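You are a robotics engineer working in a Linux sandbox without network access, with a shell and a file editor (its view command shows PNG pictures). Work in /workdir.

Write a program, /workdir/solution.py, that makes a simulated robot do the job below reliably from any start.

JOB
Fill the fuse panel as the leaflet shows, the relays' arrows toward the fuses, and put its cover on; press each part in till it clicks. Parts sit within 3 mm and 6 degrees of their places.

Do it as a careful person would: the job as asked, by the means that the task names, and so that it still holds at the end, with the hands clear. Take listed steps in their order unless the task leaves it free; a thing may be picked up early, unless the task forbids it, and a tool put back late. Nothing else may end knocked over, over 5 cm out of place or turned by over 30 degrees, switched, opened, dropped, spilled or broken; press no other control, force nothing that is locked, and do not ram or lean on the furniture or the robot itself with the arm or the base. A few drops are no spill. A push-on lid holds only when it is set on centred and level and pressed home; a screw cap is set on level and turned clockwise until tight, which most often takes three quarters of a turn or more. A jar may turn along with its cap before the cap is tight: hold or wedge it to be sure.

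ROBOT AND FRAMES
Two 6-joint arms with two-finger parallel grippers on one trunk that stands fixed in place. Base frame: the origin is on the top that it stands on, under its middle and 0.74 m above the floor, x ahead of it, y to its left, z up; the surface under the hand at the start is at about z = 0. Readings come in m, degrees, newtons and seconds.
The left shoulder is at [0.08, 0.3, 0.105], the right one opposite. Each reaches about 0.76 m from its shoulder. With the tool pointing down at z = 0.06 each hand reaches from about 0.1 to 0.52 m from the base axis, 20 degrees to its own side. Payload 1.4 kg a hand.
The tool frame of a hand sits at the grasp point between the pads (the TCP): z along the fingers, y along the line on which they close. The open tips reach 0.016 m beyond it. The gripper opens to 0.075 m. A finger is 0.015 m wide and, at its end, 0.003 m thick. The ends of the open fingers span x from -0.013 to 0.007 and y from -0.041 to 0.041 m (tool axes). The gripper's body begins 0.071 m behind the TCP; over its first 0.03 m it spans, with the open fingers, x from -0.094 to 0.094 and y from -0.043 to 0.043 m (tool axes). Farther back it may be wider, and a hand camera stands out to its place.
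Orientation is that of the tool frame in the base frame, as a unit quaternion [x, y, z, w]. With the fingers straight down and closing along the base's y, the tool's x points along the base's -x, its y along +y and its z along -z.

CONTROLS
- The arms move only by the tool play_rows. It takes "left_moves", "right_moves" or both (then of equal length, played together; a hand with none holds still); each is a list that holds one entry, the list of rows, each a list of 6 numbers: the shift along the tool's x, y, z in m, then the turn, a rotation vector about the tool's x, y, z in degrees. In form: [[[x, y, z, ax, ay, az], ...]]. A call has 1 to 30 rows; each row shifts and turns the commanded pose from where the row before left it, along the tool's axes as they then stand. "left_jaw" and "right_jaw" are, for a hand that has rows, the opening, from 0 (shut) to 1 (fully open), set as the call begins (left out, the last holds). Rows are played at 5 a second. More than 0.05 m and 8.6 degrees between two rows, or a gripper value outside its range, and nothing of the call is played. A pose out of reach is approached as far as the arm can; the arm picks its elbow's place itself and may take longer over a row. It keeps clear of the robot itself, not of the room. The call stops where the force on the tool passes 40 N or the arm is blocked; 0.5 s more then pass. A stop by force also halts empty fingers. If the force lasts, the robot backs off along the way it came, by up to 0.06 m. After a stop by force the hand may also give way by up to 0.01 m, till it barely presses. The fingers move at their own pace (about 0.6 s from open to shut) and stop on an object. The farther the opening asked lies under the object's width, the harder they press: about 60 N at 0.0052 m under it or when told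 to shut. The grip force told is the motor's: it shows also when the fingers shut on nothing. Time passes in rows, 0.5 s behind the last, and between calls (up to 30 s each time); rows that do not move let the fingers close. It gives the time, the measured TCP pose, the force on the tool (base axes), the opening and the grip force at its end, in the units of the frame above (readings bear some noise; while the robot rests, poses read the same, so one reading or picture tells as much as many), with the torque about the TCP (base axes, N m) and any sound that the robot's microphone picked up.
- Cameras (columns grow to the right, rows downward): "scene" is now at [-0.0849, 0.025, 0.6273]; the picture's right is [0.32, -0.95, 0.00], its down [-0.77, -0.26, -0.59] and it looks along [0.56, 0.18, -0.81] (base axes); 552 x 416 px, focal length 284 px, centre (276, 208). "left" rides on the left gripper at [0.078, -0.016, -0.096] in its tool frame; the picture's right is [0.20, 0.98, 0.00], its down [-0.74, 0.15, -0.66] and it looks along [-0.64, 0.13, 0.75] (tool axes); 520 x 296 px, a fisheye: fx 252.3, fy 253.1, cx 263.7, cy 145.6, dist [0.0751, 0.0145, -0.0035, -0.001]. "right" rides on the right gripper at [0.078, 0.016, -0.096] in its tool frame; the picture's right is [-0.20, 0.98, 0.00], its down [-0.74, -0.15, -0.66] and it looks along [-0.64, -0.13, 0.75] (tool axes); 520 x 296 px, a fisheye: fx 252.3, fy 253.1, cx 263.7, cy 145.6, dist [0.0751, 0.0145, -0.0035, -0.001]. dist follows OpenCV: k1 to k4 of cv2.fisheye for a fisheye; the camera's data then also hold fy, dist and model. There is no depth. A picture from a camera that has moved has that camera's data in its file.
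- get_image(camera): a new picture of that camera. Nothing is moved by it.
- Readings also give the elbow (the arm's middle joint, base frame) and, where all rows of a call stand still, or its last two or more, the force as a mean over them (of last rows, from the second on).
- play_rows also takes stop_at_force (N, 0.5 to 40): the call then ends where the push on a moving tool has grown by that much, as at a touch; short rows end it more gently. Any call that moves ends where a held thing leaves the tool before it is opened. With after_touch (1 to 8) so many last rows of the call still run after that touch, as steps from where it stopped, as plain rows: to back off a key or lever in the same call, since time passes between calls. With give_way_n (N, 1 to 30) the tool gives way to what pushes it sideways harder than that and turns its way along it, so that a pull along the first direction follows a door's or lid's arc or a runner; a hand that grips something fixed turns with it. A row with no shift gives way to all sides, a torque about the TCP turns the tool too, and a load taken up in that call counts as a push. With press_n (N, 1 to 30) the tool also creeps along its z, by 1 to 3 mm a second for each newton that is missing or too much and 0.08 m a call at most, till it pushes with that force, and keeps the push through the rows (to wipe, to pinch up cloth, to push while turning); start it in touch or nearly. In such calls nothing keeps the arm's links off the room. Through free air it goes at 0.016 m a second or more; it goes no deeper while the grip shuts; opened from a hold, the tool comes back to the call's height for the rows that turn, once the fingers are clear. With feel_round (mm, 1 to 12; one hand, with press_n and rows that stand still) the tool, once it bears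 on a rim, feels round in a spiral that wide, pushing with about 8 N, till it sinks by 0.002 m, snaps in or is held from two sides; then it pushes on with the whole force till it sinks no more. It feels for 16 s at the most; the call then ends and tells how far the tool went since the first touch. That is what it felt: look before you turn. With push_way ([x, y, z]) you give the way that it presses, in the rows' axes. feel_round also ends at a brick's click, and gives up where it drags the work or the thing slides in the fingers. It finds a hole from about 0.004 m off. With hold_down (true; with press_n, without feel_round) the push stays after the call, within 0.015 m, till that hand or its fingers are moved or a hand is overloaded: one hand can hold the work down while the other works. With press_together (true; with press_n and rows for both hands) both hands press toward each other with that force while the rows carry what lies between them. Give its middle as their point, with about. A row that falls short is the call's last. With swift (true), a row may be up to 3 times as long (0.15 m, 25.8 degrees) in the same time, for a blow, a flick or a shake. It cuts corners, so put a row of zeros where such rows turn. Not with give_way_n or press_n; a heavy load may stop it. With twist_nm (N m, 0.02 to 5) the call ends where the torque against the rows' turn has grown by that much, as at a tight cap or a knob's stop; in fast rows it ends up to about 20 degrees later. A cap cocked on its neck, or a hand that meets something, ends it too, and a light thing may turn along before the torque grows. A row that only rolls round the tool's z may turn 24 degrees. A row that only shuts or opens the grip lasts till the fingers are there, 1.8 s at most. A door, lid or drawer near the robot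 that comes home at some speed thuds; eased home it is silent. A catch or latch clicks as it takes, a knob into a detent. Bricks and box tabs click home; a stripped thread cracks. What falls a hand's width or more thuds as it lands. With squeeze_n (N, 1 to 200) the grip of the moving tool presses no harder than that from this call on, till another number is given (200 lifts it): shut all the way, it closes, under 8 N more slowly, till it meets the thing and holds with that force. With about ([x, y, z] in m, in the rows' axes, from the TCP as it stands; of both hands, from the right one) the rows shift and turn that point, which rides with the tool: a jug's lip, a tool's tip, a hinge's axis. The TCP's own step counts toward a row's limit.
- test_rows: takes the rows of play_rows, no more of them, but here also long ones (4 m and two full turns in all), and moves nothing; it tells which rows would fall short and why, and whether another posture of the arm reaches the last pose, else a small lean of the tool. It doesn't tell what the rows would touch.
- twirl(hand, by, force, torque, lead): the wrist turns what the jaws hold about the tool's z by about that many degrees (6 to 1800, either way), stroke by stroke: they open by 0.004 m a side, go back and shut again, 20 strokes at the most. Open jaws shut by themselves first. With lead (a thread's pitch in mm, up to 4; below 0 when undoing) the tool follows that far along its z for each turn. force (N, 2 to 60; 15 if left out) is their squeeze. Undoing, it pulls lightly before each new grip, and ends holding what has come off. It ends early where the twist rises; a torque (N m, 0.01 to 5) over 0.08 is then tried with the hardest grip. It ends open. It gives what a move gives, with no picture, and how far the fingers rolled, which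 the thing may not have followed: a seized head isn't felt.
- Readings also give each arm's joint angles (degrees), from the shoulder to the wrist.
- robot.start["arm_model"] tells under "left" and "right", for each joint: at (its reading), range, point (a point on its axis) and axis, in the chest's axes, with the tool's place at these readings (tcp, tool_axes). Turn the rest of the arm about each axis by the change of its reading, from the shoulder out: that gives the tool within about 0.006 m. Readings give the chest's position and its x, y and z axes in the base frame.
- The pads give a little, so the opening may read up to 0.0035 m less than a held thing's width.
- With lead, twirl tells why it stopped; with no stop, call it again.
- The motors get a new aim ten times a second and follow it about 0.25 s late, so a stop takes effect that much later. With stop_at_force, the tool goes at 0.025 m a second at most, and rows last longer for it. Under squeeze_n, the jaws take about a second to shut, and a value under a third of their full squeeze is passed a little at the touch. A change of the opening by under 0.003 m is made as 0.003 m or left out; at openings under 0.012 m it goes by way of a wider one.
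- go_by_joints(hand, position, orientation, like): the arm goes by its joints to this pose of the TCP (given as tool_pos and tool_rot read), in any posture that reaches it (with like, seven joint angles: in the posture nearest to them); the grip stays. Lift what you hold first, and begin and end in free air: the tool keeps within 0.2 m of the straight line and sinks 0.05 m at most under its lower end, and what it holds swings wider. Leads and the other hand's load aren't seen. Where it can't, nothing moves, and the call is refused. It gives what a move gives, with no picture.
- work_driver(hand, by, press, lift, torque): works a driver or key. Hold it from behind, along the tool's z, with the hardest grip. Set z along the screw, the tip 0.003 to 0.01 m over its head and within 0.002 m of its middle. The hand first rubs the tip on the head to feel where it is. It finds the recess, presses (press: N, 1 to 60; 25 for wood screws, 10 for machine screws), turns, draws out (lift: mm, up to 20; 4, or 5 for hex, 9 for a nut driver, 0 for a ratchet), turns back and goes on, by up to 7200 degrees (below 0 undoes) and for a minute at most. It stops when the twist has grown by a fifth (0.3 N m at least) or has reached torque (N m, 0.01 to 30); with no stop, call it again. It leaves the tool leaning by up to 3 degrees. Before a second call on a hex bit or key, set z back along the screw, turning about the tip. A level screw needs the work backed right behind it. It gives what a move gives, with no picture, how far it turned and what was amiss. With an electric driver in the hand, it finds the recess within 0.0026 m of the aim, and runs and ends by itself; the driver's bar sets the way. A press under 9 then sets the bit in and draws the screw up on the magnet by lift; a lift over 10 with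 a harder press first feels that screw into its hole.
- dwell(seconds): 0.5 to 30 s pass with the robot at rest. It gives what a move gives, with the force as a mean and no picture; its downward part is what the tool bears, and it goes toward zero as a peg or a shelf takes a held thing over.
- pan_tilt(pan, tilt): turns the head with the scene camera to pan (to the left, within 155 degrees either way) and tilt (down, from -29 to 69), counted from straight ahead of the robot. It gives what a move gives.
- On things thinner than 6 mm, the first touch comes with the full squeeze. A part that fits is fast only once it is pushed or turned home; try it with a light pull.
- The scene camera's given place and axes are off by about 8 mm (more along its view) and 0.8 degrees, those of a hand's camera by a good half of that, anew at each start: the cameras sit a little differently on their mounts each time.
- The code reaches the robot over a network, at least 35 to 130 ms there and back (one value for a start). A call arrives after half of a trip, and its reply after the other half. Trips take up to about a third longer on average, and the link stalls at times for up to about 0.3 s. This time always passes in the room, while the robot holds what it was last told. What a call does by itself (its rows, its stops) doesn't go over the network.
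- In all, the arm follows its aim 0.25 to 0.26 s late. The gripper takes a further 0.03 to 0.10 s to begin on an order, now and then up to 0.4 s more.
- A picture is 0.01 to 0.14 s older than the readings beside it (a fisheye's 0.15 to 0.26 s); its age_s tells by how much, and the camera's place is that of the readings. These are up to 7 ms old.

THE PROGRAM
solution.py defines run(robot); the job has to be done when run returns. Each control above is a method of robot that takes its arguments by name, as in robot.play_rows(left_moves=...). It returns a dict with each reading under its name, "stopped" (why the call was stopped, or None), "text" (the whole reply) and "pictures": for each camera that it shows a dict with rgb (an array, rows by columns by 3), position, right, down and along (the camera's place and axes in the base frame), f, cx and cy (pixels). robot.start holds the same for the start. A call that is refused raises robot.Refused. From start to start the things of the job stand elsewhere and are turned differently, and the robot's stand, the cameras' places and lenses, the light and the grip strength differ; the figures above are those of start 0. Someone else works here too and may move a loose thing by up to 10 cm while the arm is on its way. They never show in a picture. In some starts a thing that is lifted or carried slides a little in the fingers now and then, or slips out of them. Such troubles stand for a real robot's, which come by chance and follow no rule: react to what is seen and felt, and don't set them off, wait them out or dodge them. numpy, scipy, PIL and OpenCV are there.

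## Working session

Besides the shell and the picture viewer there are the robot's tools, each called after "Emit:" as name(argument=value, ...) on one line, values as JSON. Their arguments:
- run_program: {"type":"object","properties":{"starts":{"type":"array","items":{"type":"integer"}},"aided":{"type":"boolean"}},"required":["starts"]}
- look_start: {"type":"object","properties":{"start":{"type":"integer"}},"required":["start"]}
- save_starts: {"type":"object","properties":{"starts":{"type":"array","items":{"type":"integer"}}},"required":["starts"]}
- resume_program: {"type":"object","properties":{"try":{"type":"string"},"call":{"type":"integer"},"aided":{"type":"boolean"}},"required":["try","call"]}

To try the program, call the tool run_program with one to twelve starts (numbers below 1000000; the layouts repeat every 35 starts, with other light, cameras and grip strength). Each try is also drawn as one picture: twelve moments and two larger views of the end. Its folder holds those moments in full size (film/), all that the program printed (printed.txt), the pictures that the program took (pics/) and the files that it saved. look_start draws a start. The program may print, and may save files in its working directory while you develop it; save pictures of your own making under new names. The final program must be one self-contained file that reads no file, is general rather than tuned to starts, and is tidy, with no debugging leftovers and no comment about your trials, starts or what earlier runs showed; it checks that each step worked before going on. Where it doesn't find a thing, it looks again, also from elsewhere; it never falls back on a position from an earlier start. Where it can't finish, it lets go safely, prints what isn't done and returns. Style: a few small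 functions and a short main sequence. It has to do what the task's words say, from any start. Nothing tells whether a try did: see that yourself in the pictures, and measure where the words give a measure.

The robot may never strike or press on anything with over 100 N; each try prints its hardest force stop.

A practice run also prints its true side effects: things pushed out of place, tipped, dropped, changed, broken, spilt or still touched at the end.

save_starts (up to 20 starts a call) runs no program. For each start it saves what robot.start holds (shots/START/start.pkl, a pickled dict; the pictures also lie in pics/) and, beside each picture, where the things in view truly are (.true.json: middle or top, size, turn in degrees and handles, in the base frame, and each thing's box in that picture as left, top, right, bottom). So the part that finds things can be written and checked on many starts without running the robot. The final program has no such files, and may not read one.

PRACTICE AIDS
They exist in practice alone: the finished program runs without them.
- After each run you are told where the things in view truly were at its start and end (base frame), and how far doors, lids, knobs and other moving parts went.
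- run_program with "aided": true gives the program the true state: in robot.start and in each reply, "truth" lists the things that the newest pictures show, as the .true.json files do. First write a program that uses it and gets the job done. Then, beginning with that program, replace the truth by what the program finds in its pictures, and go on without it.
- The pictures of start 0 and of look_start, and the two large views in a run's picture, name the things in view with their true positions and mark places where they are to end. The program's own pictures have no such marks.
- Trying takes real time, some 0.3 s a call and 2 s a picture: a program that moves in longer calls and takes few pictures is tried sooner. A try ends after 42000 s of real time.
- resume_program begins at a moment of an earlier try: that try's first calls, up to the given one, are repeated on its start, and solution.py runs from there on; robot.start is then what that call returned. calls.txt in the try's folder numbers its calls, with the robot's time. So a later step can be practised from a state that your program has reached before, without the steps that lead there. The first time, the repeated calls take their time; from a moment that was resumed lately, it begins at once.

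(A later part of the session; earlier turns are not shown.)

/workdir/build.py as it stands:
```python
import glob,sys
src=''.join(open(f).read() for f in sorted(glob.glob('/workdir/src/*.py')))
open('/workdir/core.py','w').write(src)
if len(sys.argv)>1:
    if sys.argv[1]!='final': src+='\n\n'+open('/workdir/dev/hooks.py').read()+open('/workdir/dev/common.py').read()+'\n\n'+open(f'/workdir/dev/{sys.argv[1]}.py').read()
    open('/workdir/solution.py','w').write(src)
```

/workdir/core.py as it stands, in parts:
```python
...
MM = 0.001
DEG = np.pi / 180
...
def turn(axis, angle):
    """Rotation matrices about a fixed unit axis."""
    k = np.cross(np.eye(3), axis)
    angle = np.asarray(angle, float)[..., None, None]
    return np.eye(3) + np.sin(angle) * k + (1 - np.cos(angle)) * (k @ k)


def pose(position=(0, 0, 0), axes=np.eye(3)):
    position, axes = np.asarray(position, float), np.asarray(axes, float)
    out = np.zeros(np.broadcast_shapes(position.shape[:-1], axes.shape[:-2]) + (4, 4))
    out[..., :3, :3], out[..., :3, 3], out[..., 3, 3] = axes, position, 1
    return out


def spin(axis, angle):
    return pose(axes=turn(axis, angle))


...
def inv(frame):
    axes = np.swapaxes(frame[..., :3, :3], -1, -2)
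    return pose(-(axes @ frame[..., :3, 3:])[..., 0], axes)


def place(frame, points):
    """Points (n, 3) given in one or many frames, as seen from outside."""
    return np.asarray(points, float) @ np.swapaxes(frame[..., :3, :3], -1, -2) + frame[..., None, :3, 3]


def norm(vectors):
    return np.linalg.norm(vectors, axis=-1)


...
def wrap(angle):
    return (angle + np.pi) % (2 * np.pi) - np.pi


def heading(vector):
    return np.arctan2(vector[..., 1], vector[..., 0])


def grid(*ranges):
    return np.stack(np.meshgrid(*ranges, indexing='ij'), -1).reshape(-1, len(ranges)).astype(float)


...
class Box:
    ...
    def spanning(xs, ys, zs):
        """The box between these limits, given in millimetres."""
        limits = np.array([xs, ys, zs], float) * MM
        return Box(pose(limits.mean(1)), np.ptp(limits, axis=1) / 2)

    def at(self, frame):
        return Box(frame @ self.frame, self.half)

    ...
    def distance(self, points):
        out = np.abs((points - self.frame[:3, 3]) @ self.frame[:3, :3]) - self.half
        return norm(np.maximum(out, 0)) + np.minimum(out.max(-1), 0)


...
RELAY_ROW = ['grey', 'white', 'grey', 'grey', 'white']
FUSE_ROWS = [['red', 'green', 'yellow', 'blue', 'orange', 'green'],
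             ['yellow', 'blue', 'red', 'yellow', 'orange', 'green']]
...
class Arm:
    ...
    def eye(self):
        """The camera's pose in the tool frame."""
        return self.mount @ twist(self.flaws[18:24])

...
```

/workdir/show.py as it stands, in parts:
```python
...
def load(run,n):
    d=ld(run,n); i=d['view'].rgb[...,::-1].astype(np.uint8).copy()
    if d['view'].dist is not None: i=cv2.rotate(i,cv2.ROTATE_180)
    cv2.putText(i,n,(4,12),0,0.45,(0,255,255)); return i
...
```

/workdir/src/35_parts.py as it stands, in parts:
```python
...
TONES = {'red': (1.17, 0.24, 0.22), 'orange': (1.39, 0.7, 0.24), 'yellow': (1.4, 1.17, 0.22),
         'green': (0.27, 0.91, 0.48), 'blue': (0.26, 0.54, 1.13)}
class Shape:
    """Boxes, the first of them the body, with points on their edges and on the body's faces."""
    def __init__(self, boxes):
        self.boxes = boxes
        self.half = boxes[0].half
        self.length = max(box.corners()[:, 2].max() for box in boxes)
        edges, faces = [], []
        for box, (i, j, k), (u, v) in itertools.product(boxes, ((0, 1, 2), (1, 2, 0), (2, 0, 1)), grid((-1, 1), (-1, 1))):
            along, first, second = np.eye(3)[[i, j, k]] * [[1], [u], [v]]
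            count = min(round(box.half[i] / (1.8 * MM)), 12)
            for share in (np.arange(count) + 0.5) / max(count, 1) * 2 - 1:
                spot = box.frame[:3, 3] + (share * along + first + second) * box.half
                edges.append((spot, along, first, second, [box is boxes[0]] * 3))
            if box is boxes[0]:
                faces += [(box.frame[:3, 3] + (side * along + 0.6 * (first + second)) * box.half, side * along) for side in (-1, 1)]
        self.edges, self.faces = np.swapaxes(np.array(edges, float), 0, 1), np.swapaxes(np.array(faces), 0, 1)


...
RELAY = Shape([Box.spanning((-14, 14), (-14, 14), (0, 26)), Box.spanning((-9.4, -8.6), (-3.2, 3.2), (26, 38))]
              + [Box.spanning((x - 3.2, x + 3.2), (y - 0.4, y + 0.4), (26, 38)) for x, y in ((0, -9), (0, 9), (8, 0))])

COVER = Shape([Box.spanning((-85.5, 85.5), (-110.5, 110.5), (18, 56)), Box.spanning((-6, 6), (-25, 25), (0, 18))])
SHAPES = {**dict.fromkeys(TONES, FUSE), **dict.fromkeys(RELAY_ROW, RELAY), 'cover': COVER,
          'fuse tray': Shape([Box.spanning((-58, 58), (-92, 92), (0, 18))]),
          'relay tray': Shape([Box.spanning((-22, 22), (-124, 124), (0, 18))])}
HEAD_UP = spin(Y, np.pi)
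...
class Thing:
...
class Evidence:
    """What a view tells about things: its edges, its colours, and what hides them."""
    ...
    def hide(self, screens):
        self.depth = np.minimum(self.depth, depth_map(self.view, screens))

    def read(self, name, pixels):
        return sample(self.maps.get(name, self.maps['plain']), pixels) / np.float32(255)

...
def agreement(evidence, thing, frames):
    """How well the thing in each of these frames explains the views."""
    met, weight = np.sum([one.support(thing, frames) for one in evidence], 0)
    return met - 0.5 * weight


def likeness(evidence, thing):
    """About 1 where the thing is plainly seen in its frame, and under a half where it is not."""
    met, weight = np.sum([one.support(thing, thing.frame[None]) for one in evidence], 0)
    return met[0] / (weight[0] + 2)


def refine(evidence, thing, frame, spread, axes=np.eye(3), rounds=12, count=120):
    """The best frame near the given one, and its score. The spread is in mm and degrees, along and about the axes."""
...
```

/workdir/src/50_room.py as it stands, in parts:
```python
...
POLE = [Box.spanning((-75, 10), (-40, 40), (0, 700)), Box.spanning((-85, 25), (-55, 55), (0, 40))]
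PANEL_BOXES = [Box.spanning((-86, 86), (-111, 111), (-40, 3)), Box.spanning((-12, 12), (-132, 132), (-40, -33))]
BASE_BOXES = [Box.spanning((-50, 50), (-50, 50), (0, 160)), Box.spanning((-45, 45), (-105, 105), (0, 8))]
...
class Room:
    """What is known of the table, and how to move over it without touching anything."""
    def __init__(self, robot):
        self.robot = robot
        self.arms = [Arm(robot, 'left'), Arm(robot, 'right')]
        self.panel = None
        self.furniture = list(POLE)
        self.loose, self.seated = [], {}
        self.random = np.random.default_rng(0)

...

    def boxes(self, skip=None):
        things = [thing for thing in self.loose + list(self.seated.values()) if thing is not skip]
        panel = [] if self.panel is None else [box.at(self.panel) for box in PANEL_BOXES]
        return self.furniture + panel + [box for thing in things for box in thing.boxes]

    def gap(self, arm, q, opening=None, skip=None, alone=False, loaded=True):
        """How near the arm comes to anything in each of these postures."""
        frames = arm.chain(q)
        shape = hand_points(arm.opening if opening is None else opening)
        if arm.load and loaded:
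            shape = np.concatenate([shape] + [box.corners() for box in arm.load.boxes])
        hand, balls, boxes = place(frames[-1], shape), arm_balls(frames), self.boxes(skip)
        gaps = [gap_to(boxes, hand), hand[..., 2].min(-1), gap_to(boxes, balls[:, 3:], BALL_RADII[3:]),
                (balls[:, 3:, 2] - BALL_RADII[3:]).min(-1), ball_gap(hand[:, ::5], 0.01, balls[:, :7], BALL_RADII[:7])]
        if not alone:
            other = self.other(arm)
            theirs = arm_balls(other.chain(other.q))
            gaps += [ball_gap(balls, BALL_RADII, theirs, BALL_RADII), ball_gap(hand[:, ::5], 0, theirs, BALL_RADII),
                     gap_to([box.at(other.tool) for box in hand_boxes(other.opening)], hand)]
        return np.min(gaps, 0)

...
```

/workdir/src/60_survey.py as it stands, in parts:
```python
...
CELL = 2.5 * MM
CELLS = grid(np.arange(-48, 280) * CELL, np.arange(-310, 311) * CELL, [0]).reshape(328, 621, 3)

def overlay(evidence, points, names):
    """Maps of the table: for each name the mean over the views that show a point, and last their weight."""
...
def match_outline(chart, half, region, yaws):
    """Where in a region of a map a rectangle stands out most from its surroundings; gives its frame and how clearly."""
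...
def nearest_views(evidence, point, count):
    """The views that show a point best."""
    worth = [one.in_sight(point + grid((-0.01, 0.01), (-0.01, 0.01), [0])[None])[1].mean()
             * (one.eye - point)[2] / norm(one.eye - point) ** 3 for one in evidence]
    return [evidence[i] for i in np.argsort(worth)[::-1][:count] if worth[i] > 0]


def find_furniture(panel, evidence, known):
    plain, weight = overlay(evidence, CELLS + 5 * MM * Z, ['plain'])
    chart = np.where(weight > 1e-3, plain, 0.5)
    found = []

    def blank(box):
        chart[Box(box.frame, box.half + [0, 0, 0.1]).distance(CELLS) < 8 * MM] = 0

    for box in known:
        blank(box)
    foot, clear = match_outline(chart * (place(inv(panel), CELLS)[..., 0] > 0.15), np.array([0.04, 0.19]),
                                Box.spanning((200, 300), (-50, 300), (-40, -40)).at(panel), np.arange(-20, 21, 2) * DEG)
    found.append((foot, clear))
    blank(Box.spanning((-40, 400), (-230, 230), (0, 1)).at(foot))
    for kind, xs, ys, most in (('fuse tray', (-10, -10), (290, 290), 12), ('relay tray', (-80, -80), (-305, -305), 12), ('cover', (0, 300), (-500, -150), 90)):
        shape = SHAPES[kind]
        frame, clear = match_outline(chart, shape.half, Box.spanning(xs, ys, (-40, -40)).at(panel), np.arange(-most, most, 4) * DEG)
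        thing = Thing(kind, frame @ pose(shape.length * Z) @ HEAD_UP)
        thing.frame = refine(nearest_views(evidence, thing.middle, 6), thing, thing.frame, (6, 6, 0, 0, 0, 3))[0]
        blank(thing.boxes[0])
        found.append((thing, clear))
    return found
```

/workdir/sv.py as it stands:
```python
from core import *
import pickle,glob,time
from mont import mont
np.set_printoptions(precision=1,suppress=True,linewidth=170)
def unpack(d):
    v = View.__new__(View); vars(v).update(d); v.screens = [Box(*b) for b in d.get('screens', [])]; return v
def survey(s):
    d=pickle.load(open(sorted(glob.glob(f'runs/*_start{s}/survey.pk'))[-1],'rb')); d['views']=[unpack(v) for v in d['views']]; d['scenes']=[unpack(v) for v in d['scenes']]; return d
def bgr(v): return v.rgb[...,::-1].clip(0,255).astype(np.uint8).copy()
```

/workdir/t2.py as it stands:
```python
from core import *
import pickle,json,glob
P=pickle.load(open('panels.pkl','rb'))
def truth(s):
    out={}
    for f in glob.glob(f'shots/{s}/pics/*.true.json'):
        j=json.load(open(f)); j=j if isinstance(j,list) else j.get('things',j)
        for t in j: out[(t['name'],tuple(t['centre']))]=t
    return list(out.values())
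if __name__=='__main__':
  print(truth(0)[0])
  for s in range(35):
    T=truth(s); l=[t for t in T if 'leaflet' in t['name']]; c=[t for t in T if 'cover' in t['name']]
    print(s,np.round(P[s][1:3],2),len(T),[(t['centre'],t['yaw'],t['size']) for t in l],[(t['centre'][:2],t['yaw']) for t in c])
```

View /workdir/v/a.png

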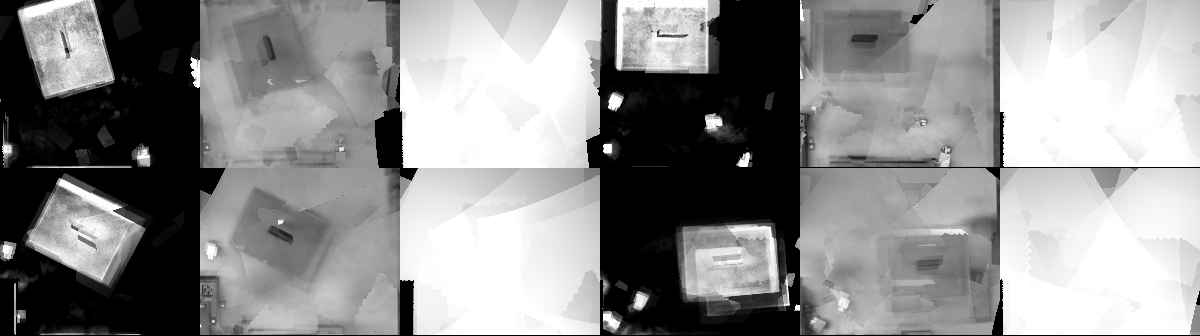

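```bash
cd /workdir && python3 - <<'E'
p='/workdir/src/35_parts.py'; s=open(p).read()
s=s.replace("Shape([Box.spanning((-85.5, 85.5), (-110.5, 110.5), (18, 56)), Box.spanning((-6, 6), (-25, 25), (0, 18))])","Shape([Box.spanning((-85.5, 85.5), (-110.5, 110.5), (26, 56.5)), Box.spanning((-5.5, 5.5), (-30, 30), (0, 26))])")
s=s.replace("(-58, 58), (-92, 92)","(-60, 60), (-95.5, 95.5)").replace("(-22, 22), (-124, 124)","(-21.5, 21.5), (-125, 125)")
s=s.replace('''        self.edges, self.faces = np.swapaxes''','''        self.edges, self.faces = np.swapaxes''')
open(p,'w').write(s)
p='/workdir/src/50_room.py'; s=open(p).read()
s=s.replace('''PANEL_BOXES = [Box.spanning((-86, 86), (-111, 111), (-40, 3)), Box.spanning((-12, 12), (-132, 132), (-40, -33))]''',
'''# The panel's body, its screw ears, its plug and the cable to the plug.
PANEL_BOXES = [Box.spanning((-86, 86), (-111, 111), (-40, 3)), Box.spanning((-12, 12), (-130, 130), (-40, -34)),
               Box.spanning((115, 141), (71, 112), (-40, -14)), Box.spanning((86, 128), (42, 71), (-40, -14))]''')
open(p,'w').write(s)
p='/workdir/src/60_survey.py'; s=open(p).read()
s=s.replace("np.arange(-48, 280) * CELL, np.arange(-310, 311) * CELL, [0]).reshape(328, 621, 3)","np.arange(-48, 312) * CELL, np.arange(-310, 311) * CELL, [0]).reshape(360, 621, 3)")
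a=s.index("def find_furniture")
s=s[:a]+'''def footprint(box):
    """Which cells of the map lie under an upright box."""
    return box.distance(CELLS + box.frame[2, 3] * Z) < 0


def plain_chart(evidence, level, known):
    """A map of what is neither bare table nor coloured nor one of the known boxes."""
    plain, weight = overlay(evidence, CELLS + level * Z, ['plain'])
    return np.where(weight > 1e-3, plain, 0.5) * ~np.any([footprint(Box(box.frame, box.half + 8 * MM)) for box in known], 0)


def find_block(evidence, chart, kind, region, yaws):
    """A tray or the cover, lying on the table somewhere in a region."""
    frame, clear = match_outline(chart, SHAPES[kind].half, region, yaws)
    thing = Thing(kind, frame @ pose(SHAPES[kind].length * Z) @ HEAD_UP)
    for spread in (8, 3):
        thing.frame = refine(nearest_views(evidence, thing.middle, 6), thing, thing.frame, (spread, spread, 0, 0, 0, spread / 2))[0]
    return thing if clear > 0.3 else None


def find_furniture(room, evidence):
    """Boxes around the leaflet and the trays."""
    chart = plain_chart(evidence, 0, room.fixed()) * (place(inv(room.panel), CELLS)[..., 0] > 0.15)
    foot, clear = match_outline(chart, np.array([0.04, 0.19]), Box.spanning((200, 300), (-50, 300), (-40, -40)).at(room.panel), np.arange(-20, 21, 2) * DEG)
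    foot = foot @ pose(-0.04 * X)
    boxes = [Box.spanning((0, 300), (-205, 205), (0, 60)).at(foot), Box.spanning((0, 80), (-205, 205), (0, 290)).at(foot @ spin(Y, 27 * DEG))]
    chart = plain_chart(evidence, 10 * MM, room.fixed())
    for kind, x, y in (('fuse tray', -10, 290), ('relay tray', -80, -305)):
        tray = find_block(evidence, chart, kind, Box.spanning((x, x), (y, y), (-40, -40)).at(room.panel), np.arange(-12, 13, 4) * DEG)
        boxes += tray.boxes if tray else []
    return boxes


def find_cover(room, evidence):
    region = Box.spanning((-100, 300), (-500, -100), (-40, -40)).at(room.panel)
    return find_block(evidence, plain_chart(evidence, 15 * MM, room.fixed()), 'cover', region, np.arange(-90, 90, 4) * DEG)


def fit_part(evidence, kind, spot, level):
    """The part that best explains the views around a spot, at rest on a level if that will do."""
    thing, shape, random = Thing(kind, None), SHAPES[kind], np.random.default_rng(0)
    middle = inv(shape.boxes[0].frame)
    # On a side, on the next side, on its head, and upright.
    rests = [(spin(Y, 90 * DEG), shape.half[0]), (spin(X, 90 * DEG), shape.half[1]), (np.eye(4), shape.half[2]),
             (HEAD_UP, shape.half[2] if level else shape.length - shape.half[2])]
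    trials, fits = grid(*[np.arange(-6, 7, 4) * MM] * 2, np.arange(24) * 15 * DEG), []
    for rest, height in rests:
        frames = pose(spot * [1, 1, 0] + trials * [1, 1, 0] + (level + height) * Z, turn(Z, trials[:, 2])) @ rest @ middle
        scores = agreement(evidence, thing, frames).reshape(16, 24)
        fits += [(scores[:, yaw].max(), frames[24 * scores[:, yaw].argmax() + yaw]) for yaw in range(24)
                 if scores[:, yaw].max() >= scores[:, [yaw - 1, (yaw + 1) % 24]].max()]
    fits = [refine(evidence, thing, frame, (3, 3, 0.7, 0, 0, 6), rounds=7, count=80) for _, frame in sorted(fits, key=lambda f: -f[0])[:6]]
    thing.frame, score = max(fits, key=lambda f: f[1])
    return thing


def find_parts(room, evidence, wanted):
    """Parts of the wanted kinds that show in the views and are not known yet, the plainest first."""
    levels = np.zeros(CELLS.shape[:2])
    for box in room.fixed():
        levels = np.maximum(levels, footprint(box) * (box.frame[2, 3] + box.half[2]))
    offsets = norm(grid(*[np.arange(-11, 12) * CELL] * 2)).reshape(23, 23)
    disc, ring = (np.float32(mask / mask.sum()) for mask in (offsets < 9 * MM, (offsets > 22 * MM) & (offsets < 28 * MM)))
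    *charts, weight = overlay(evidence, CELLS + (levels + 8 * MM)[..., None] * Z, list(TONES))
    charts = dict(zip(TONES, charts), grey=overlay(evidence, CELLS + (levels + 25 * MM)[..., None] * Z, ['bright'])[0])
    free, found = (levels < 0.05) & (weight > 1e-3), []
    for thing in room.things():
        free &= ~footprint(Box(thing.boxes[0].frame, thing.shape.half + 8 * MM))
    for kind, chart in charts.items():
        count = sum(SHAPES[one] is RELAY if kind == 'grey' else one == kind for one in wanted)
        fits, chart = [], chart * free
        for _ in range(2 * count + 2 if count else 0):
            scores = cv2.filter2D(np.float32(chart), -1, disc - ring * (kind == 'grey'))
            cell = np.unravel_index(scores.argmax(), scores.shape)
            if scores[cell] < 0.2 or sum(worth > 0.8 for worth, _ in fits) >= count:
                break
            blob = (norm(CELLS - CELLS[cell]) < 17 * MM) * chart
            spot = (blob[..., None] * CELLS).sum((0, 1)) / blob.sum()
            views = nearest_views(evidence, spot + (levels[cell] + 15 * MM) * Z, 3)
            thing = fit_part(views, kind, spot, levels[cell])
            fits.append((likeness(views, thing), thing)); thing.dbg = (scores[cell], fits[-1][0])
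            chart = chart * (norm(CELLS - CELLS[cell]) > 14 * MM) * (thing.boxes[0].distance(CELLS + thing.middle[2] * Z) > 6 * MM)
        found += [thing for _, thing in sorted(fits, key=lambda f: -f[0])]
    return found
'''
open(p,'w').write(s)
p='/workdir/src/50_room.py'; s=open(p).read()
a=s.index("    def boxes(self, skip=None)"); b=s.index("    def gap(self")
s=s[:a]+'''    def things(self):
        return self.loose + list(self.seated.values())

    def fixed(self):
        panel = [] if self.panel is None else [box.at(self.panel) for box in PANEL_BOXES]
        return POLE + panel + self.furniture + [box.at(pose(arm.base)) for arm in self.arms for box in BASE_BOXES]

    def boxes(self, skip=None):
        return self.fixed() + [box for thing in self.things() if thing is not skip for box in thing.boxes]

'''+s[b:]
s=s.replace("self.furniture = list(POLE)","self.furniture = []")
open(p,'w').write(s)
E
cat >> sv.py <<'E'
import sys; sys.path.insert(0,'dev')
def offline(s,run=None):
    f=sorted(glob.glob(f'runs/{run or "*"}_start{s}/cal.state'))[-1]; d=pickle.load(open(f,'rb'))
    room=Room(type('R',(),dict(start=pickle.load(open(f'shots/{s}/start.pkl','rb'))))); room.panel=d['panel']
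    for a,x in zip(room.arms,d['arms']): a.flaws=x['flaws']; a.read=a.aim=x['read']
    return room
COL = {'twenty': 'yellow', 'thirty': 'green', 'forty': 'orange', 'fifty': 'red', 'sixty': 'blue', 'grey': 'grey', 'white': 'white'}
E
cat > t20.py <<'E'
from sv import *
from t2 import truth
import sys
ALL=RELAY_ROW+sum(FUSE_ROWS,[])
for s in map(int,sys.argv[1:]):
    d=survey(s); room=offline(s); t=time.time(); ev=[Evidence(v,[b.at(room.panel) for b in PANEL_BOXES]) for v in d['views']]
    room.furniture=find_furniture(room,ev); cov=find_cover(room,ev); room.loose=[cov]
    for e in ev: e.hide(room.furniture)
    t1=time.time(); parts=find_parts(room,ev,ALL); T=[x for x in truth(s) if x['name'].split()[0] in COL]; errs=[]; odd=[]; used=set()
    for p in parts:
        c=place(p.frame,[[0,0,p.shape.length/2]])[0]; k=int(np.argmin([norm(c[:2]-x['centre'][:2]) for x in T])); x=T[k]; e=(c-x['centre'])*1000; dy=wrap(heading(p.frame[:3,2])-x['yaw']*DEG)/DEG
        if norm(e[:2])<20: used.add(k)
        if norm(e[:2])<9 and abs(e[2])<3 and abs(dy)<8 and p.dbg[1]>0.7: errs.append([*e[:2],dy,*p.dbg])
        else: odd.append(f"{p.kind} {c*1000} r{p.dbg[0]:.2f} q{p.dbg[1]:.2f}"+(f" e{e} yaw{dy:.0f} z{p.frame[2,2]:.0f}" if norm(e[:2])<20 else ' none'))
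    errs=np.array(errs); print(s,'cover',cov.middle[:2]*1000,round(likeness(nearest_views(ev,cov.middle,6),cov),2),'good',len(errs),'mean',errs[:,:3].mean(0),'sd',errs[:,:3].std(0),'minr %.2f q %.2f'%(errs[:,3].min(),errs[:,4].min()),'t %.0f %.0f'%(t1-t,time.time()-t1))
    for o in odd: print('   ',o)
    for k,x in enumerate(T):
        if k not in used: print('    MISSED',x['name'],x['centre'])
    pickle.dump(dict(furn=[(b.frame,b.half) for b in room.furniture],things=[(p.kind,p.frame,getattr(p,'dbg',None)) for p in [cov]+parts]),open(f'found{s}.pk','wb'))
E
python3 build.py; (python3 t20.py 0 3 7 9 12 > a.txt 2>&1 &  python3 t20.py 17 19 20 27 31 32 > b.txt 2>&1; wait); cat a.txt b.txt
```

```text
0 cover [579.7 -73.4] 0.57 good 11 mean [1.2 0.8 0.9] sd [2.4 2.2 1.4] minr 0.23 q 0.72 t 6 25
    yellow [-87.4 -79.    4.4] r0.98 q0.67 none
    yellow [ -88.  -156.     4.3] r1.00 q0.60 none
    yellow [ -78.1 -210.2    4.5] r1.00 q0.60 none
    yellow [ -79.  -111.1    4.4] r1.00 q0.59 none
    yellow [ -77.7 -266.1    4.2] r0.99 q0.57 none
    yellow [ -77.4 -295.3    4.5] r0.99 q0.55 none
    green [173.2 410.5   5. ] r1.00 q0.84 none
    green [777.   87.8  15.1] r0.24 q0.54 none
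    blue [ 765.6 -605.7   14.6] r0.99 q0.56 none
    grey [544.6 146.6  19.7] r0.74 q0.67 none
    grey [119.1 -66.8  13.7] r0.86 q0.65 e[ 1.1  5.2 -0.3] yaw-2 z0
    grey [ 153.1 -188.4   12.4] r0.92 q0.65 e[ 4.1 -0.4 -1.6] yaw4 z0
    grey [182.8 122.   15.8] r0.95 q0.63 e[ 0.8 -0.   1.8] yaw-5 z0
    grey [116.1  24.   13.9] r0.88 q0.61 e[ 1.1  1.  -0.1] yaw1 z0
    grey [541.7 281.9  19.4] r0.78 q0.60 none
    grey [531.9 358.6  19.6] r0.77 q0.54 none
    grey [533.6 334.4  19.6] r0.87 q0.53 none
    grey [536.4 304.2  19.5] r0.77 q0.52 none
    grey [457.6 280.   33.7] r0.77 q0.49 none
    grey [ 306.4 -257.2   13.2] r0.77 q0.45 e[-4.6 -6.2 -0.8] yaw-0 z0
    grey [537.5 184.   14.1] r0.71 q0.43 none
    MISSED twenty amp fuse [0.116, 0.158, 0.005]
3 cover [ 603.5 -261.7] 0.69 good 11 mean [ 0.7  0.6 -0.1] sd [1.2 1.6 1.2] minr 0.57 q 0.73 t 6 24
    orange [233.  752.4  14.3] r1.00 q0.44 none
    orange [339.3 635.1   4.7] r0.98 q0.43 none
    orange [168.9 666.4  15. ] r1.00 q0.42 none
    orange [368.  742.5   4.6] r1.00 q0.38 none
    orange [253.6 769.   14.7] r1.00 q0.34 none
    orange [157.  774.6  14.6] r1.00 q0.32 none
    yellow [183.2 410.5   4.4] r1.00 q1.08 none
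    blue [  63.8 -724.4   14.8] r0.77 q0.85 none
    blue [ 452.2 -723.3   17.2] r0.83 q0.57 none
    blue [554.5 769.6  14.7] r0.96 q0.56 none
    blue [ 629.1 -754.8   14.7] r0.88 q0.47 none
    grey [  26.1 -758.    19. ] r0.80 q0.85 none
    grey [537.  105.3  19.3] r0.85 q0.69 none
    grey [118.3 -43.2  15.6] r0.91 q0.66 e[1.3 1.8 1.6] yaw-2 z0
    grey [388.7 -96.5  50.1] r0.99 q0.56 none
    grey [529.7 209.9  19.1] r0.84 q0.55 none
    grey [530.1 177.6  19.1] r0.84 q0.51 none
    grey [529.5 147.6  18.8] r0.84 q0.47 none
    grey [454.2  95.9  30.8] r0.84 q0.47 none
    grey [527.3 244.8  18.8] r0.78 q0.46 none
    MISSED sixty amp fuse [0.47, 0.373, 0.005]
    MISSED forty amp fuse [0.234, 0.184, 0.005]
    MISSED forty amp fuse [0.202, 0.021, 0.005]
    MISSED grey relay [0.159, -0.207, 0.014]
7 cover [ 407.  -565.8] 0.64 good 7 mean [-0.2  2.9 -1. ] sd [4.2 3.1 0.7] minr 0.93 q 0.75 t 6 30
    red [ 428.9 -117.4   16.8] r0.69 q0.95 e[ 3.9 -5.4 -4.2] yaw8 z-1
    red [778.3 100.   17.1] r0.34 q0.70 none
    red [474.5 211.4   3.5] r0.78 q0.65 e[-1.5  2.4 -1.5] yaw-1 z0
    red [783.4  42.   14.6] r0.28 q0.51 none
    red [ 417.6 -102.4   46.6] r0.29 q0.44 e[-7.4  9.6 25.6] yaw30 z-1
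    red [789.5 476.3   4.8] r0.29 q0.40 none
    orange [374.9 438.2  14.4] r1.00 q0.48 none
    orange [314.7 483.   17.1] r1.00 q0.44 none
    orange [319.5 520.6  16.9] r1.00 q0.42 none
    orange [317.2 467.7  14.8] r1.00 q0.41 none
    orange [335.3 426.8  17.4] r1.00 q0.39 none
    orange [304.6 452.9  17. ] r1.00 q0.30 none
    yellow [ 89.4 553.8   4.5] r0.98 q0.69 none
    yellow [-109.9  101.5    4.5] r0.99 q0.67 none
    yellow [-117.3  196.7    4.4] r1.00 q0.67 none
    yellow [-108.8  137.5    4.5] r0.99 q0.66 none
    yellow [ -0.5 499.8   3.8] r0.98 q0.60 none
    yellow [ -1.7 474.4   4.3] r0.98 q0.57 none
    green [220.3 175.4   4.1] r0.95 q0.69 e[-2.7 -0.6 -0.9] yaw-0 z0
    green [776.5 117.9  15.1] r0.34 q0.65 none
    green [374.  233.1   4.5] r0.96 q0.64 e[-4.  -2.9 -0.5] yaw-4 z0
    green [ 763.5 -426.8   14.8] r0.59 q0.62 none
    green [778.2  27.4  14.4] r0.35 q0.58 none
    green [777.7  74.6  17.7] r0.56 q0.49 none
    green [776.  291.1  14.6] r0.46 q0.48 none
    blue [760.  678.8  14.5] r0.96 q0.97 none
    grey [ 534.3 -100.1   19.5] r0.83 q0.59 none
    grey [ 329.5 -294.2   56.8] r0.86 q0.56 none
    grey [532.9 -68.6  19.1] r0.80 q0.56 none
    grey [ 749.9 -429.8   18.9] r0.92 q0.55 none
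    grey [ 536.7 -137.7   18.6] r0.76 q0.50 none
    grey [531.2 -37.3  18.8] r0.77 q0.50 none
    grey [ 132.  -368.4   14.1] r0.93 q0.50 none
    grey [ 459.3 -100.1   32.8] r0.76 q0.49 none
    grey [ 158.3 -166.9   18.8] r0.73 q0.42 e[6.3 6.1 4.8] yaw121 z-1
    MISSED forty amp fuse [0.187, 0.102, 0.005]
    MISSED twenty amp fuse [0.211, -0.126, 0.005]
    MISSED sixty amp fuse [0.215, -0.034, 0.005]
    MISSED forty amp fuse [0.463, -0.01, 0.005]
9 cover [ 531.1 -481.7] 0.6 good 10 mean [ 1.7  0.3 -0.9] sd [1.5 1.6 2.5] minr 0.98 q 0.72 t 6 25
    orange [344.6 417.2  16.3] r1.00 q0.51 none
    orange [316.7 432.2  15.1] r1.00 q0.51 none
    orange [377.4 442.2   4.6] r1.00 q0.43 none
    orange [327.8 457.8   4.3] r1.00 q0.39 none
    orange [344.  504.2  14.9] r1.00 q0.27 none
    yellow [544.  635.4   4.5] r0.99 q0.67 none
    yellow [549.9 584.5   4.3] r0.99 q0.64 none
    yellow [-126.2 -261.2    4.3] r1.00 q0.51 none
    yellow [736.6 595.2   4.6] r0.99 q0.51 none
    yellow [-113.7 -177.1    4.4] r1.00 q0.48 none
    yellow [-123.2 -222.8    4.4] r0.99 q0.36 none
    blue [589.  624.6  17.1] r1.00 q0.75 none
    grey [ 197.9 -252.4   13.9] r0.78 q0.69 e[-2.1  1.6 -0.1] yaw1 z0
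    grey [606.1 679.4  19.1] r0.90 q0.67 none
    grey [ 239.7 -324.7   19.2] r0.87 q0.61 none
    grey [  76.9 -562.9   15.1] r0.85 q0.61 e[-1.1 -0.9  1.1] yaw1 z0
    grey [631.1 539.5  14.1] r0.75 q0.59 none
    grey [ 490.  -300.5   13.4] r0.98 q0.55 e[ 4.  -7.5 -0.6] yaw0 z0
    grey [627.7 607.9  19.3] r0.85 q0.54 none
    grey [ 403.7 -215.2   56.5] r0.79 q0.54 none
    grey [  50.2 -471.1   17.7] r0.73 q0.53 e[ 1.2 -4.1  3.7] yaw174 z-1
    grey [591.1 599.2  13.9] r0.75 q0.51 none
    grey [446.6 -96.4  33. ] r0.89 q0.51 none
    grey [272.9 521.6  19.3] r0.73 q0.30 none
    MISSED twenty amp fuse [0.47, 0.236, 0.005]
    MISSED forty amp fuse [0.474, -0.186, 0.005]
12 cover [ 459.  -222.1] 0.43 good 11 mean [-0.4  1.6  0.8] sd [2.3 2.8 1.8] minr 0.89 q 0.73 t 6 21
    green [767.3 596.9  14.5] r0.62 q0.84 none
    blue [767.  630.4  14.5] r0.95 q0.94 none
    grey [455.1 299.9  14.6] r0.76 q0.70 none
    grey [ 110.6 -124.1   13.9] r0.89 q0.70 e[-2.4 -5.1 -0.1] yaw-1 z0
    grey [177.4  57.   11.5] r0.80 q0.70 e[ 0.4  2.  -2.5] yaw0 z0
    grey [176.9 188.3  13.8] r0.83 q0.68 e[-1.1  0.3 -0.2] yaw2 z0
    grey [311.4  60.5  19.1] r0.85 q0.64 e[-0.6 -2.5  1.1] yaw-2 z-1
    grey [551.8 541.4  19.8] r0.76 q0.63 none
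    grey [364.9  -4.2  11.3] r0.90 q0.60 none
    grey [548.  460.8  19.1] r0.81 q0.53 none
    grey [545.7 430.1  19.2] r0.82 q0.52 none
    grey [456.2 283.3  31.4] r0.86 q0.48 none
    grey [551.5 493.9  19.5] r0.82 q0.48 none
    grey [355.6 184.4  56.2] r0.89 q0.44 none
    MISSED sixty amp fuse [0.45, 0.626, 0.005]
17 cover [475.4 -43.6] 0.7 good 12 mean [ 1.   0.4 -1. ] sd [1.9 1.4 1.8] minr 0.76 q 0.72 t 6 21
    yellow [143.9 449.7   3. ] r1.00 q1.26 e[-1.1 -0.3 -2. ] yaw134 z0
    yellow [-92.2 193.4  17.3] r0.98 q0.61 none
    yellow [ 536.2 -441.1    4.2] r0.98 q0.51 none
    yellow [ -62.3 -446.6    4.6] r0.98 q0.50 none
    yellow [ 537.2 -477.1    4.5] r0.97 q0.46 none
    green [441.1 379.6   4.7] r0.91 q0.62 none
    green [430.  444.2  14.9] r0.34 q0.28 e[-5.  11.2  9.9] yaw1 z0
    blue [426.4 300.3   4.5] r1.00 q0.95 e[ 0.4 -2.7 -4.5] yaw178 z0
    grey [-56.6  61.2  19.2] r0.85 q0.80 none
    grey [105.2 -12.5  16.6] r0.90 q0.80 none
    grey [-46.6 207.4  19.2] r0.87 q0.74 none
    grey [-45.8 131.8  19.1] r0.86 q0.72 none
    grey [ 423.2 -246.5   12.4] r0.95 q0.67 e[ 1.2 -3.5 -1.6] yaw2 z0
    grey [558.8 196.6  19.8] r0.79 q0.64 none
    grey [557.3 289.9  19.4] r0.83 q0.55 none
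    grey [556.7 218.7  18.9] r0.80 q0.52 none
    grey [551.9 249.   18.9] r0.79 q0.40 none
19 cover [ 510.4 -467.2] 0.67 good 8 mean [-0.2  1.7 -0.1] sd [3.  1.  1.8] minr 0.78 q 0.71 t 5 26
    orange [201.4 491.6   4.2] r1.00 q0.58 none
    orange [200.3 544.2  14.8] r1.00 q0.53 none
    orange [255.8 483.2   4.3] r1.00 q0.48 none
    orange [290.3 497.3  15. ] r1.00 q0.46 none
    orange [231.7 479.1   4.3] r1.00 q0.43 none
    yellow [259.  -17.2   7. ] r1.00 q0.97 e[ 2.   1.8 -2. ] yaw180 z0
    yellow [697.2 485.7   4.6] r0.97 q0.55 none
    yellow [693.7 530.    4.1] r0.98 q0.52 none
    yellow [693.  561.9   4.4] r0.97 q0.48 none
    yellow [703.6 587.8   4.6] r0.97 q0.44 none
    yellow [708.1 676.6   4.4] r0.99 q0.41 none
    yellow [699.6 635.4  17.1] r0.98 q0.39 none
    green [776.1 316.5  17.2] r0.79 q0.77 none
    green [779.7 280.5  14.6] r0.74 q0.73 none
    green [759.3 172.5  16.9] r0.86 q0.63 none
    green [763.2 290.1  17.3] r0.52 q0.62 none
    blue [770.9 335.2  14.8] r0.88 q0.98 none
    blue [748.4 694.7  16.9] r0.97 q0.73 none
    blue [ 421.7 -139.5    5.1] r0.91 q0.67 e[-3.3  4.5  0.1] yaw-3 z0
    blue [741.  668.   16.9] r1.00 q0.64 none
    grey [ 136.8 -484.2   11. ] r0.85 q0.72 e[-3.2 -1.2 -3. ] yaw0 z0
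    grey [   3.6 -496.    13.8] r1.00 q0.67 none
    grey [ 779.4 -555.9   18.9] r0.94 q0.61 none
    grey [517.5 175.8  13.9] r0.82 q0.57 none
    grey [ 162.5 -233.    12.7] r0.95 q0.57 e[ 2.5  4.  -1.3] yaw4 z0
    grey [767.3 159.8  13.9] r0.92 q0.56 none
    grey [ 380.6 -218.5   13.6] r0.91 q0.55 e[-3.4  4.5 -0.4] yaw-0 z0
    grey [540.9 182.8  14. ] r0.80 q0.54 none
    grey [589.5 171.   13.9] r0.80 q0.52 none
    grey [626.1 168.2  13.9] r0.78 q0.48 none
    grey [650.1 167.4  13.9] r0.81 q0.48 none
    grey [ 342.3 -400.3   18. ] r0.96 q0.47 e[ 9.3 -5.3  4. ] yaw-174 z-1
    MISSED twenty amp fuse [0.228, 0.321, 0.005]
    MISSED forty amp fuse [0.368, 0.037, 0.005]
20 cover [ 458.4 -191.1] 0.76 good 13 mean [ 0.9  0.1 -0.1] sd [1.1 1.3 1.3] minr 0.82 q 0.71 t 6 25
    red [428.9 200.8  15. ] r0.73 q0.99 e[ 2.9 -0.2 -0. ] yaw92 z0
    orange [180.8 364.2   4.7] r0.99 q1.09 none
    orange [207.6 770.9  14.4] r1.00 q0.49 none
    orange [220.7 740.7   4.2] r1.00 q0.43 none
    orange [235.3 770.7  14.7] r1.00 q0.23 none
    yellow [-119.2  211.1    4.5] r1.00 q0.60 none
    yellow [ -99.2 -538.4    4.5] r1.00 q0.56 none
    yellow [-123.8  162.4    4.1] r1.00 q0.55 none
    yellow [ -99.3 -498.7    4.5] r1.00 q0.52 none
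    yellow [-127.7  113.1    4.5] r1.00 q0.50 none
    yellow [ -98.6 -444.6    4.7] r1.00 q0.49 none
    grey [578.4 397.8  18.9] r0.82 q0.62 none
    grey [ 54.3 -98.5  15.1] r0.93 q0.61 e[0.3 1.5 1.1] yaw-3 z0
    grey [548.3 133.3  19.3] r0.72 q0.57 none
    grey [535.3  18.2  19.1] r0.82 q0.54 none
    grey [537.4  47.5  19.3] r0.70 q0.50 none
    grey [540.2  80.1  19. ] r0.70 q0.48 none
    grey [ 9.7 38.4 53.1] r0.64 q0.46 none
    grey [604.6 412.2  18.8] r0.67 q0.46 none
    MISSED twenty amp fuse [0.139, 0.111, 0.005]
27 cover [ 376.  -275.9] 0.68 good 10 mean [ 1.  -0.8 -0.1] sd [1.7 2.  1.3] minr 0.89 q 0.70 t 6 23
    red [696.8 380.5  14.8] r1.00 q0.66 none
    red [718.3 356.7   4.6] r1.00 q0.64 none
    red [760.8 357.1   4.6] r1.00 q0.62 none
    red [690.9 331.7  14.3] r1.00 q0.61 none
    red [735.1 334.9  14.7] r1.00 q0.53 none
    yellow [ 689.  -467.5    4.5] r1.00 q0.65 none
    yellow [ 695.5 -292.7    4.4] r1.00 q0.62 none
    yellow [ 686.  -254.5    4.5] r1.00 q0.62 none
    yellow [ 685.1 -165.1    4.5] r0.99 q0.57 none
    yellow [ 703.6 -554.8    4.2] r1.00 q0.56 none
    yellow [ 685.8 -512.    17. ] r1.00 q0.45 none
    yellow [ 693.8 -603.2    4.4] r1.00 q0.42 none
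    green [351.3 171.8   2. ] r1.00 q1.18 e[ 1.3 -0.2 -3. ] yaw1 z0
    blue [ 668.  -769.6   15. ] r0.99 q0.69 none
    blue [743.8 458.3  14.3] r1.00 q0.63 none
    blue [716.7 473.8  14.5] r1.00 q0.53 none
    blue [711.7 491.9  14.3] r0.93 q0.52 none
    blue [775.2 475.4  14.5] r1.00 q0.51 none
    grey [ 288.2 -487.    11.1] r0.94 q0.73 none
    grey [ 770.1 -155.9   14. ] r0.89 q0.71 none
    grey [ 21.3 691.7  14.2] r0.77 q0.70 none
    grey [  27.8 -137.8   14.8] r0.93 q0.68 e[2.8 0.2 0.8] yaw-3 z0
    grey [ 774.5 -618.9   14.1] r0.71 q0.67 none
    grey [ 16.3 666.5  19.2] r0.67 q0.57 none
    grey [ 749.9 -177.3   14. ] r0.71 q0.50 none
    grey [346.  111.4  32.6] r0.80 q0.40 none
    grey [747.5 612.1  19. ] r0.72 q0.32 none
    MISSED fifty amp fuse [0.329, 0.287, 0.005]
    MISSED sixty amp fuse [0.267, 0.176, 0.005]
    MISSED twenty amp fuse [0.109, -0.018, 0.005]
    MISSED twenty amp fuse [0.074, 0.137, 0.005]
31 cover [ 518.1 -506.1] 0.76 good 9 mean [ 2.9  0.1 -0.5] sd [1.7 1.3 1.1] minr 0.60 q 0.71 t 6 21
    orange [337.3  -7.2   4.3] r1.00 q0.90 e[ 7.3 -0.2 -2.7] yaw57 z0
    yellow [402.6 -25.1   5.6] r0.98 q0.90 e[ 5.6 -4.1  0.6] yaw-102 z0
    yellow [491.7 501.4   4.3] r0.95 q0.52 none
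    yellow [768.8 633.1   4.3] r0.99 q0.46 none
    yellow [763.1 548.9   4.5] r0.98 q0.46 none
    yellow [755.4 516.4   4.1] r0.98 q0.45 none
    yellow [770.4 683.3   4.4] r0.99 q0.44 none
    yellow [758.4 597.9   4.3] r0.97 q0.41 none
    yellow [772.3 732.3   4.3] r0.99 q0.41 none
    grey [ 763.3 -112.9   19.2] r0.91 q0.67 none
    grey [ 440.6 -218.3   14.1] r0.91 q0.64 none
    grey [-82.3 188.5  14.9] r0.72 q0.60 none
    grey [ 787.4 -265.    20. ] r0.78 q0.55 none
    grey [574.4 561.4  14.3] r0.78 q0.55 none
    grey [ 781.1 -196.2   19.2] r0.91 q0.53 none
    grey [509.9 245.9  18.8] r0.75 q0.53 none
    grey [ 69.9 469.1  19.1] r0.86 q0.46 none
    grey [551.1 531.8  18.8] r0.72 q0.41 none
    grey [544.8 572.3  14.1] r0.73 q0.39 none
    grey [102.3 459.6  14.1] r0.86 q0.12 none
    MISSED twenty amp fuse [0.198, -0.183, 0.005]
    MISSED twenty amp fuse [0.222, 0.27, 0.005]
    MISSED grey relay [0.114, -0.155, 0.014]
    MISSED grey relay [0.083, -0.466, 0.014]
    MISSED grey relay [0.337, -0.289, 0.018]
32 cover [ 465.5 -361.7] 0.66 good 13 mean [ 1.7 -0.   0.3] sd [1.4 1.8 1.3] minr 0.86 q 0.75 t 6 19
    yellow [468.6 764.3   4.3] r0.96 q0.60 none
    yellow [-124.9  451.1    4.3] r0.99 q0.44 none
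    grey [448.2 -56.8  18.9] r0.83 q0.91 e[ 7.2 -3.8  4.9] yaw-92 z-1
    grey [ -60.3 -765.5   18.8] r0.77 q0.77 none
    grey [-100.3 -766.3   18.7] r0.75 q0.73 none
    grey [ 338.8 -146.8   13.7] r0.93 q0.65 e[ 3.8  3.2 -0.3] yaw1 z0
    grey [768.8 333.2  13.8] r0.76 q0.61 none
    grey [ 133.1 -346.9   13.5] r0.87 q0.55 none
    grey [540.4 -66.   18.9] r0.76 q0.55 none
    grey [764.3 400.9  14. ] r0.76 q0.46 none
    grey [543.  260.4  19.2] r0.81 q0.45 none
    grey [740.1 410.3  19.7] r0.80 q0.32 none
    grey [-73.1 291.1  14.1] r0.86 q0.20 none
    MISSED grey relay [0.167, -0.16, 0.014]
```

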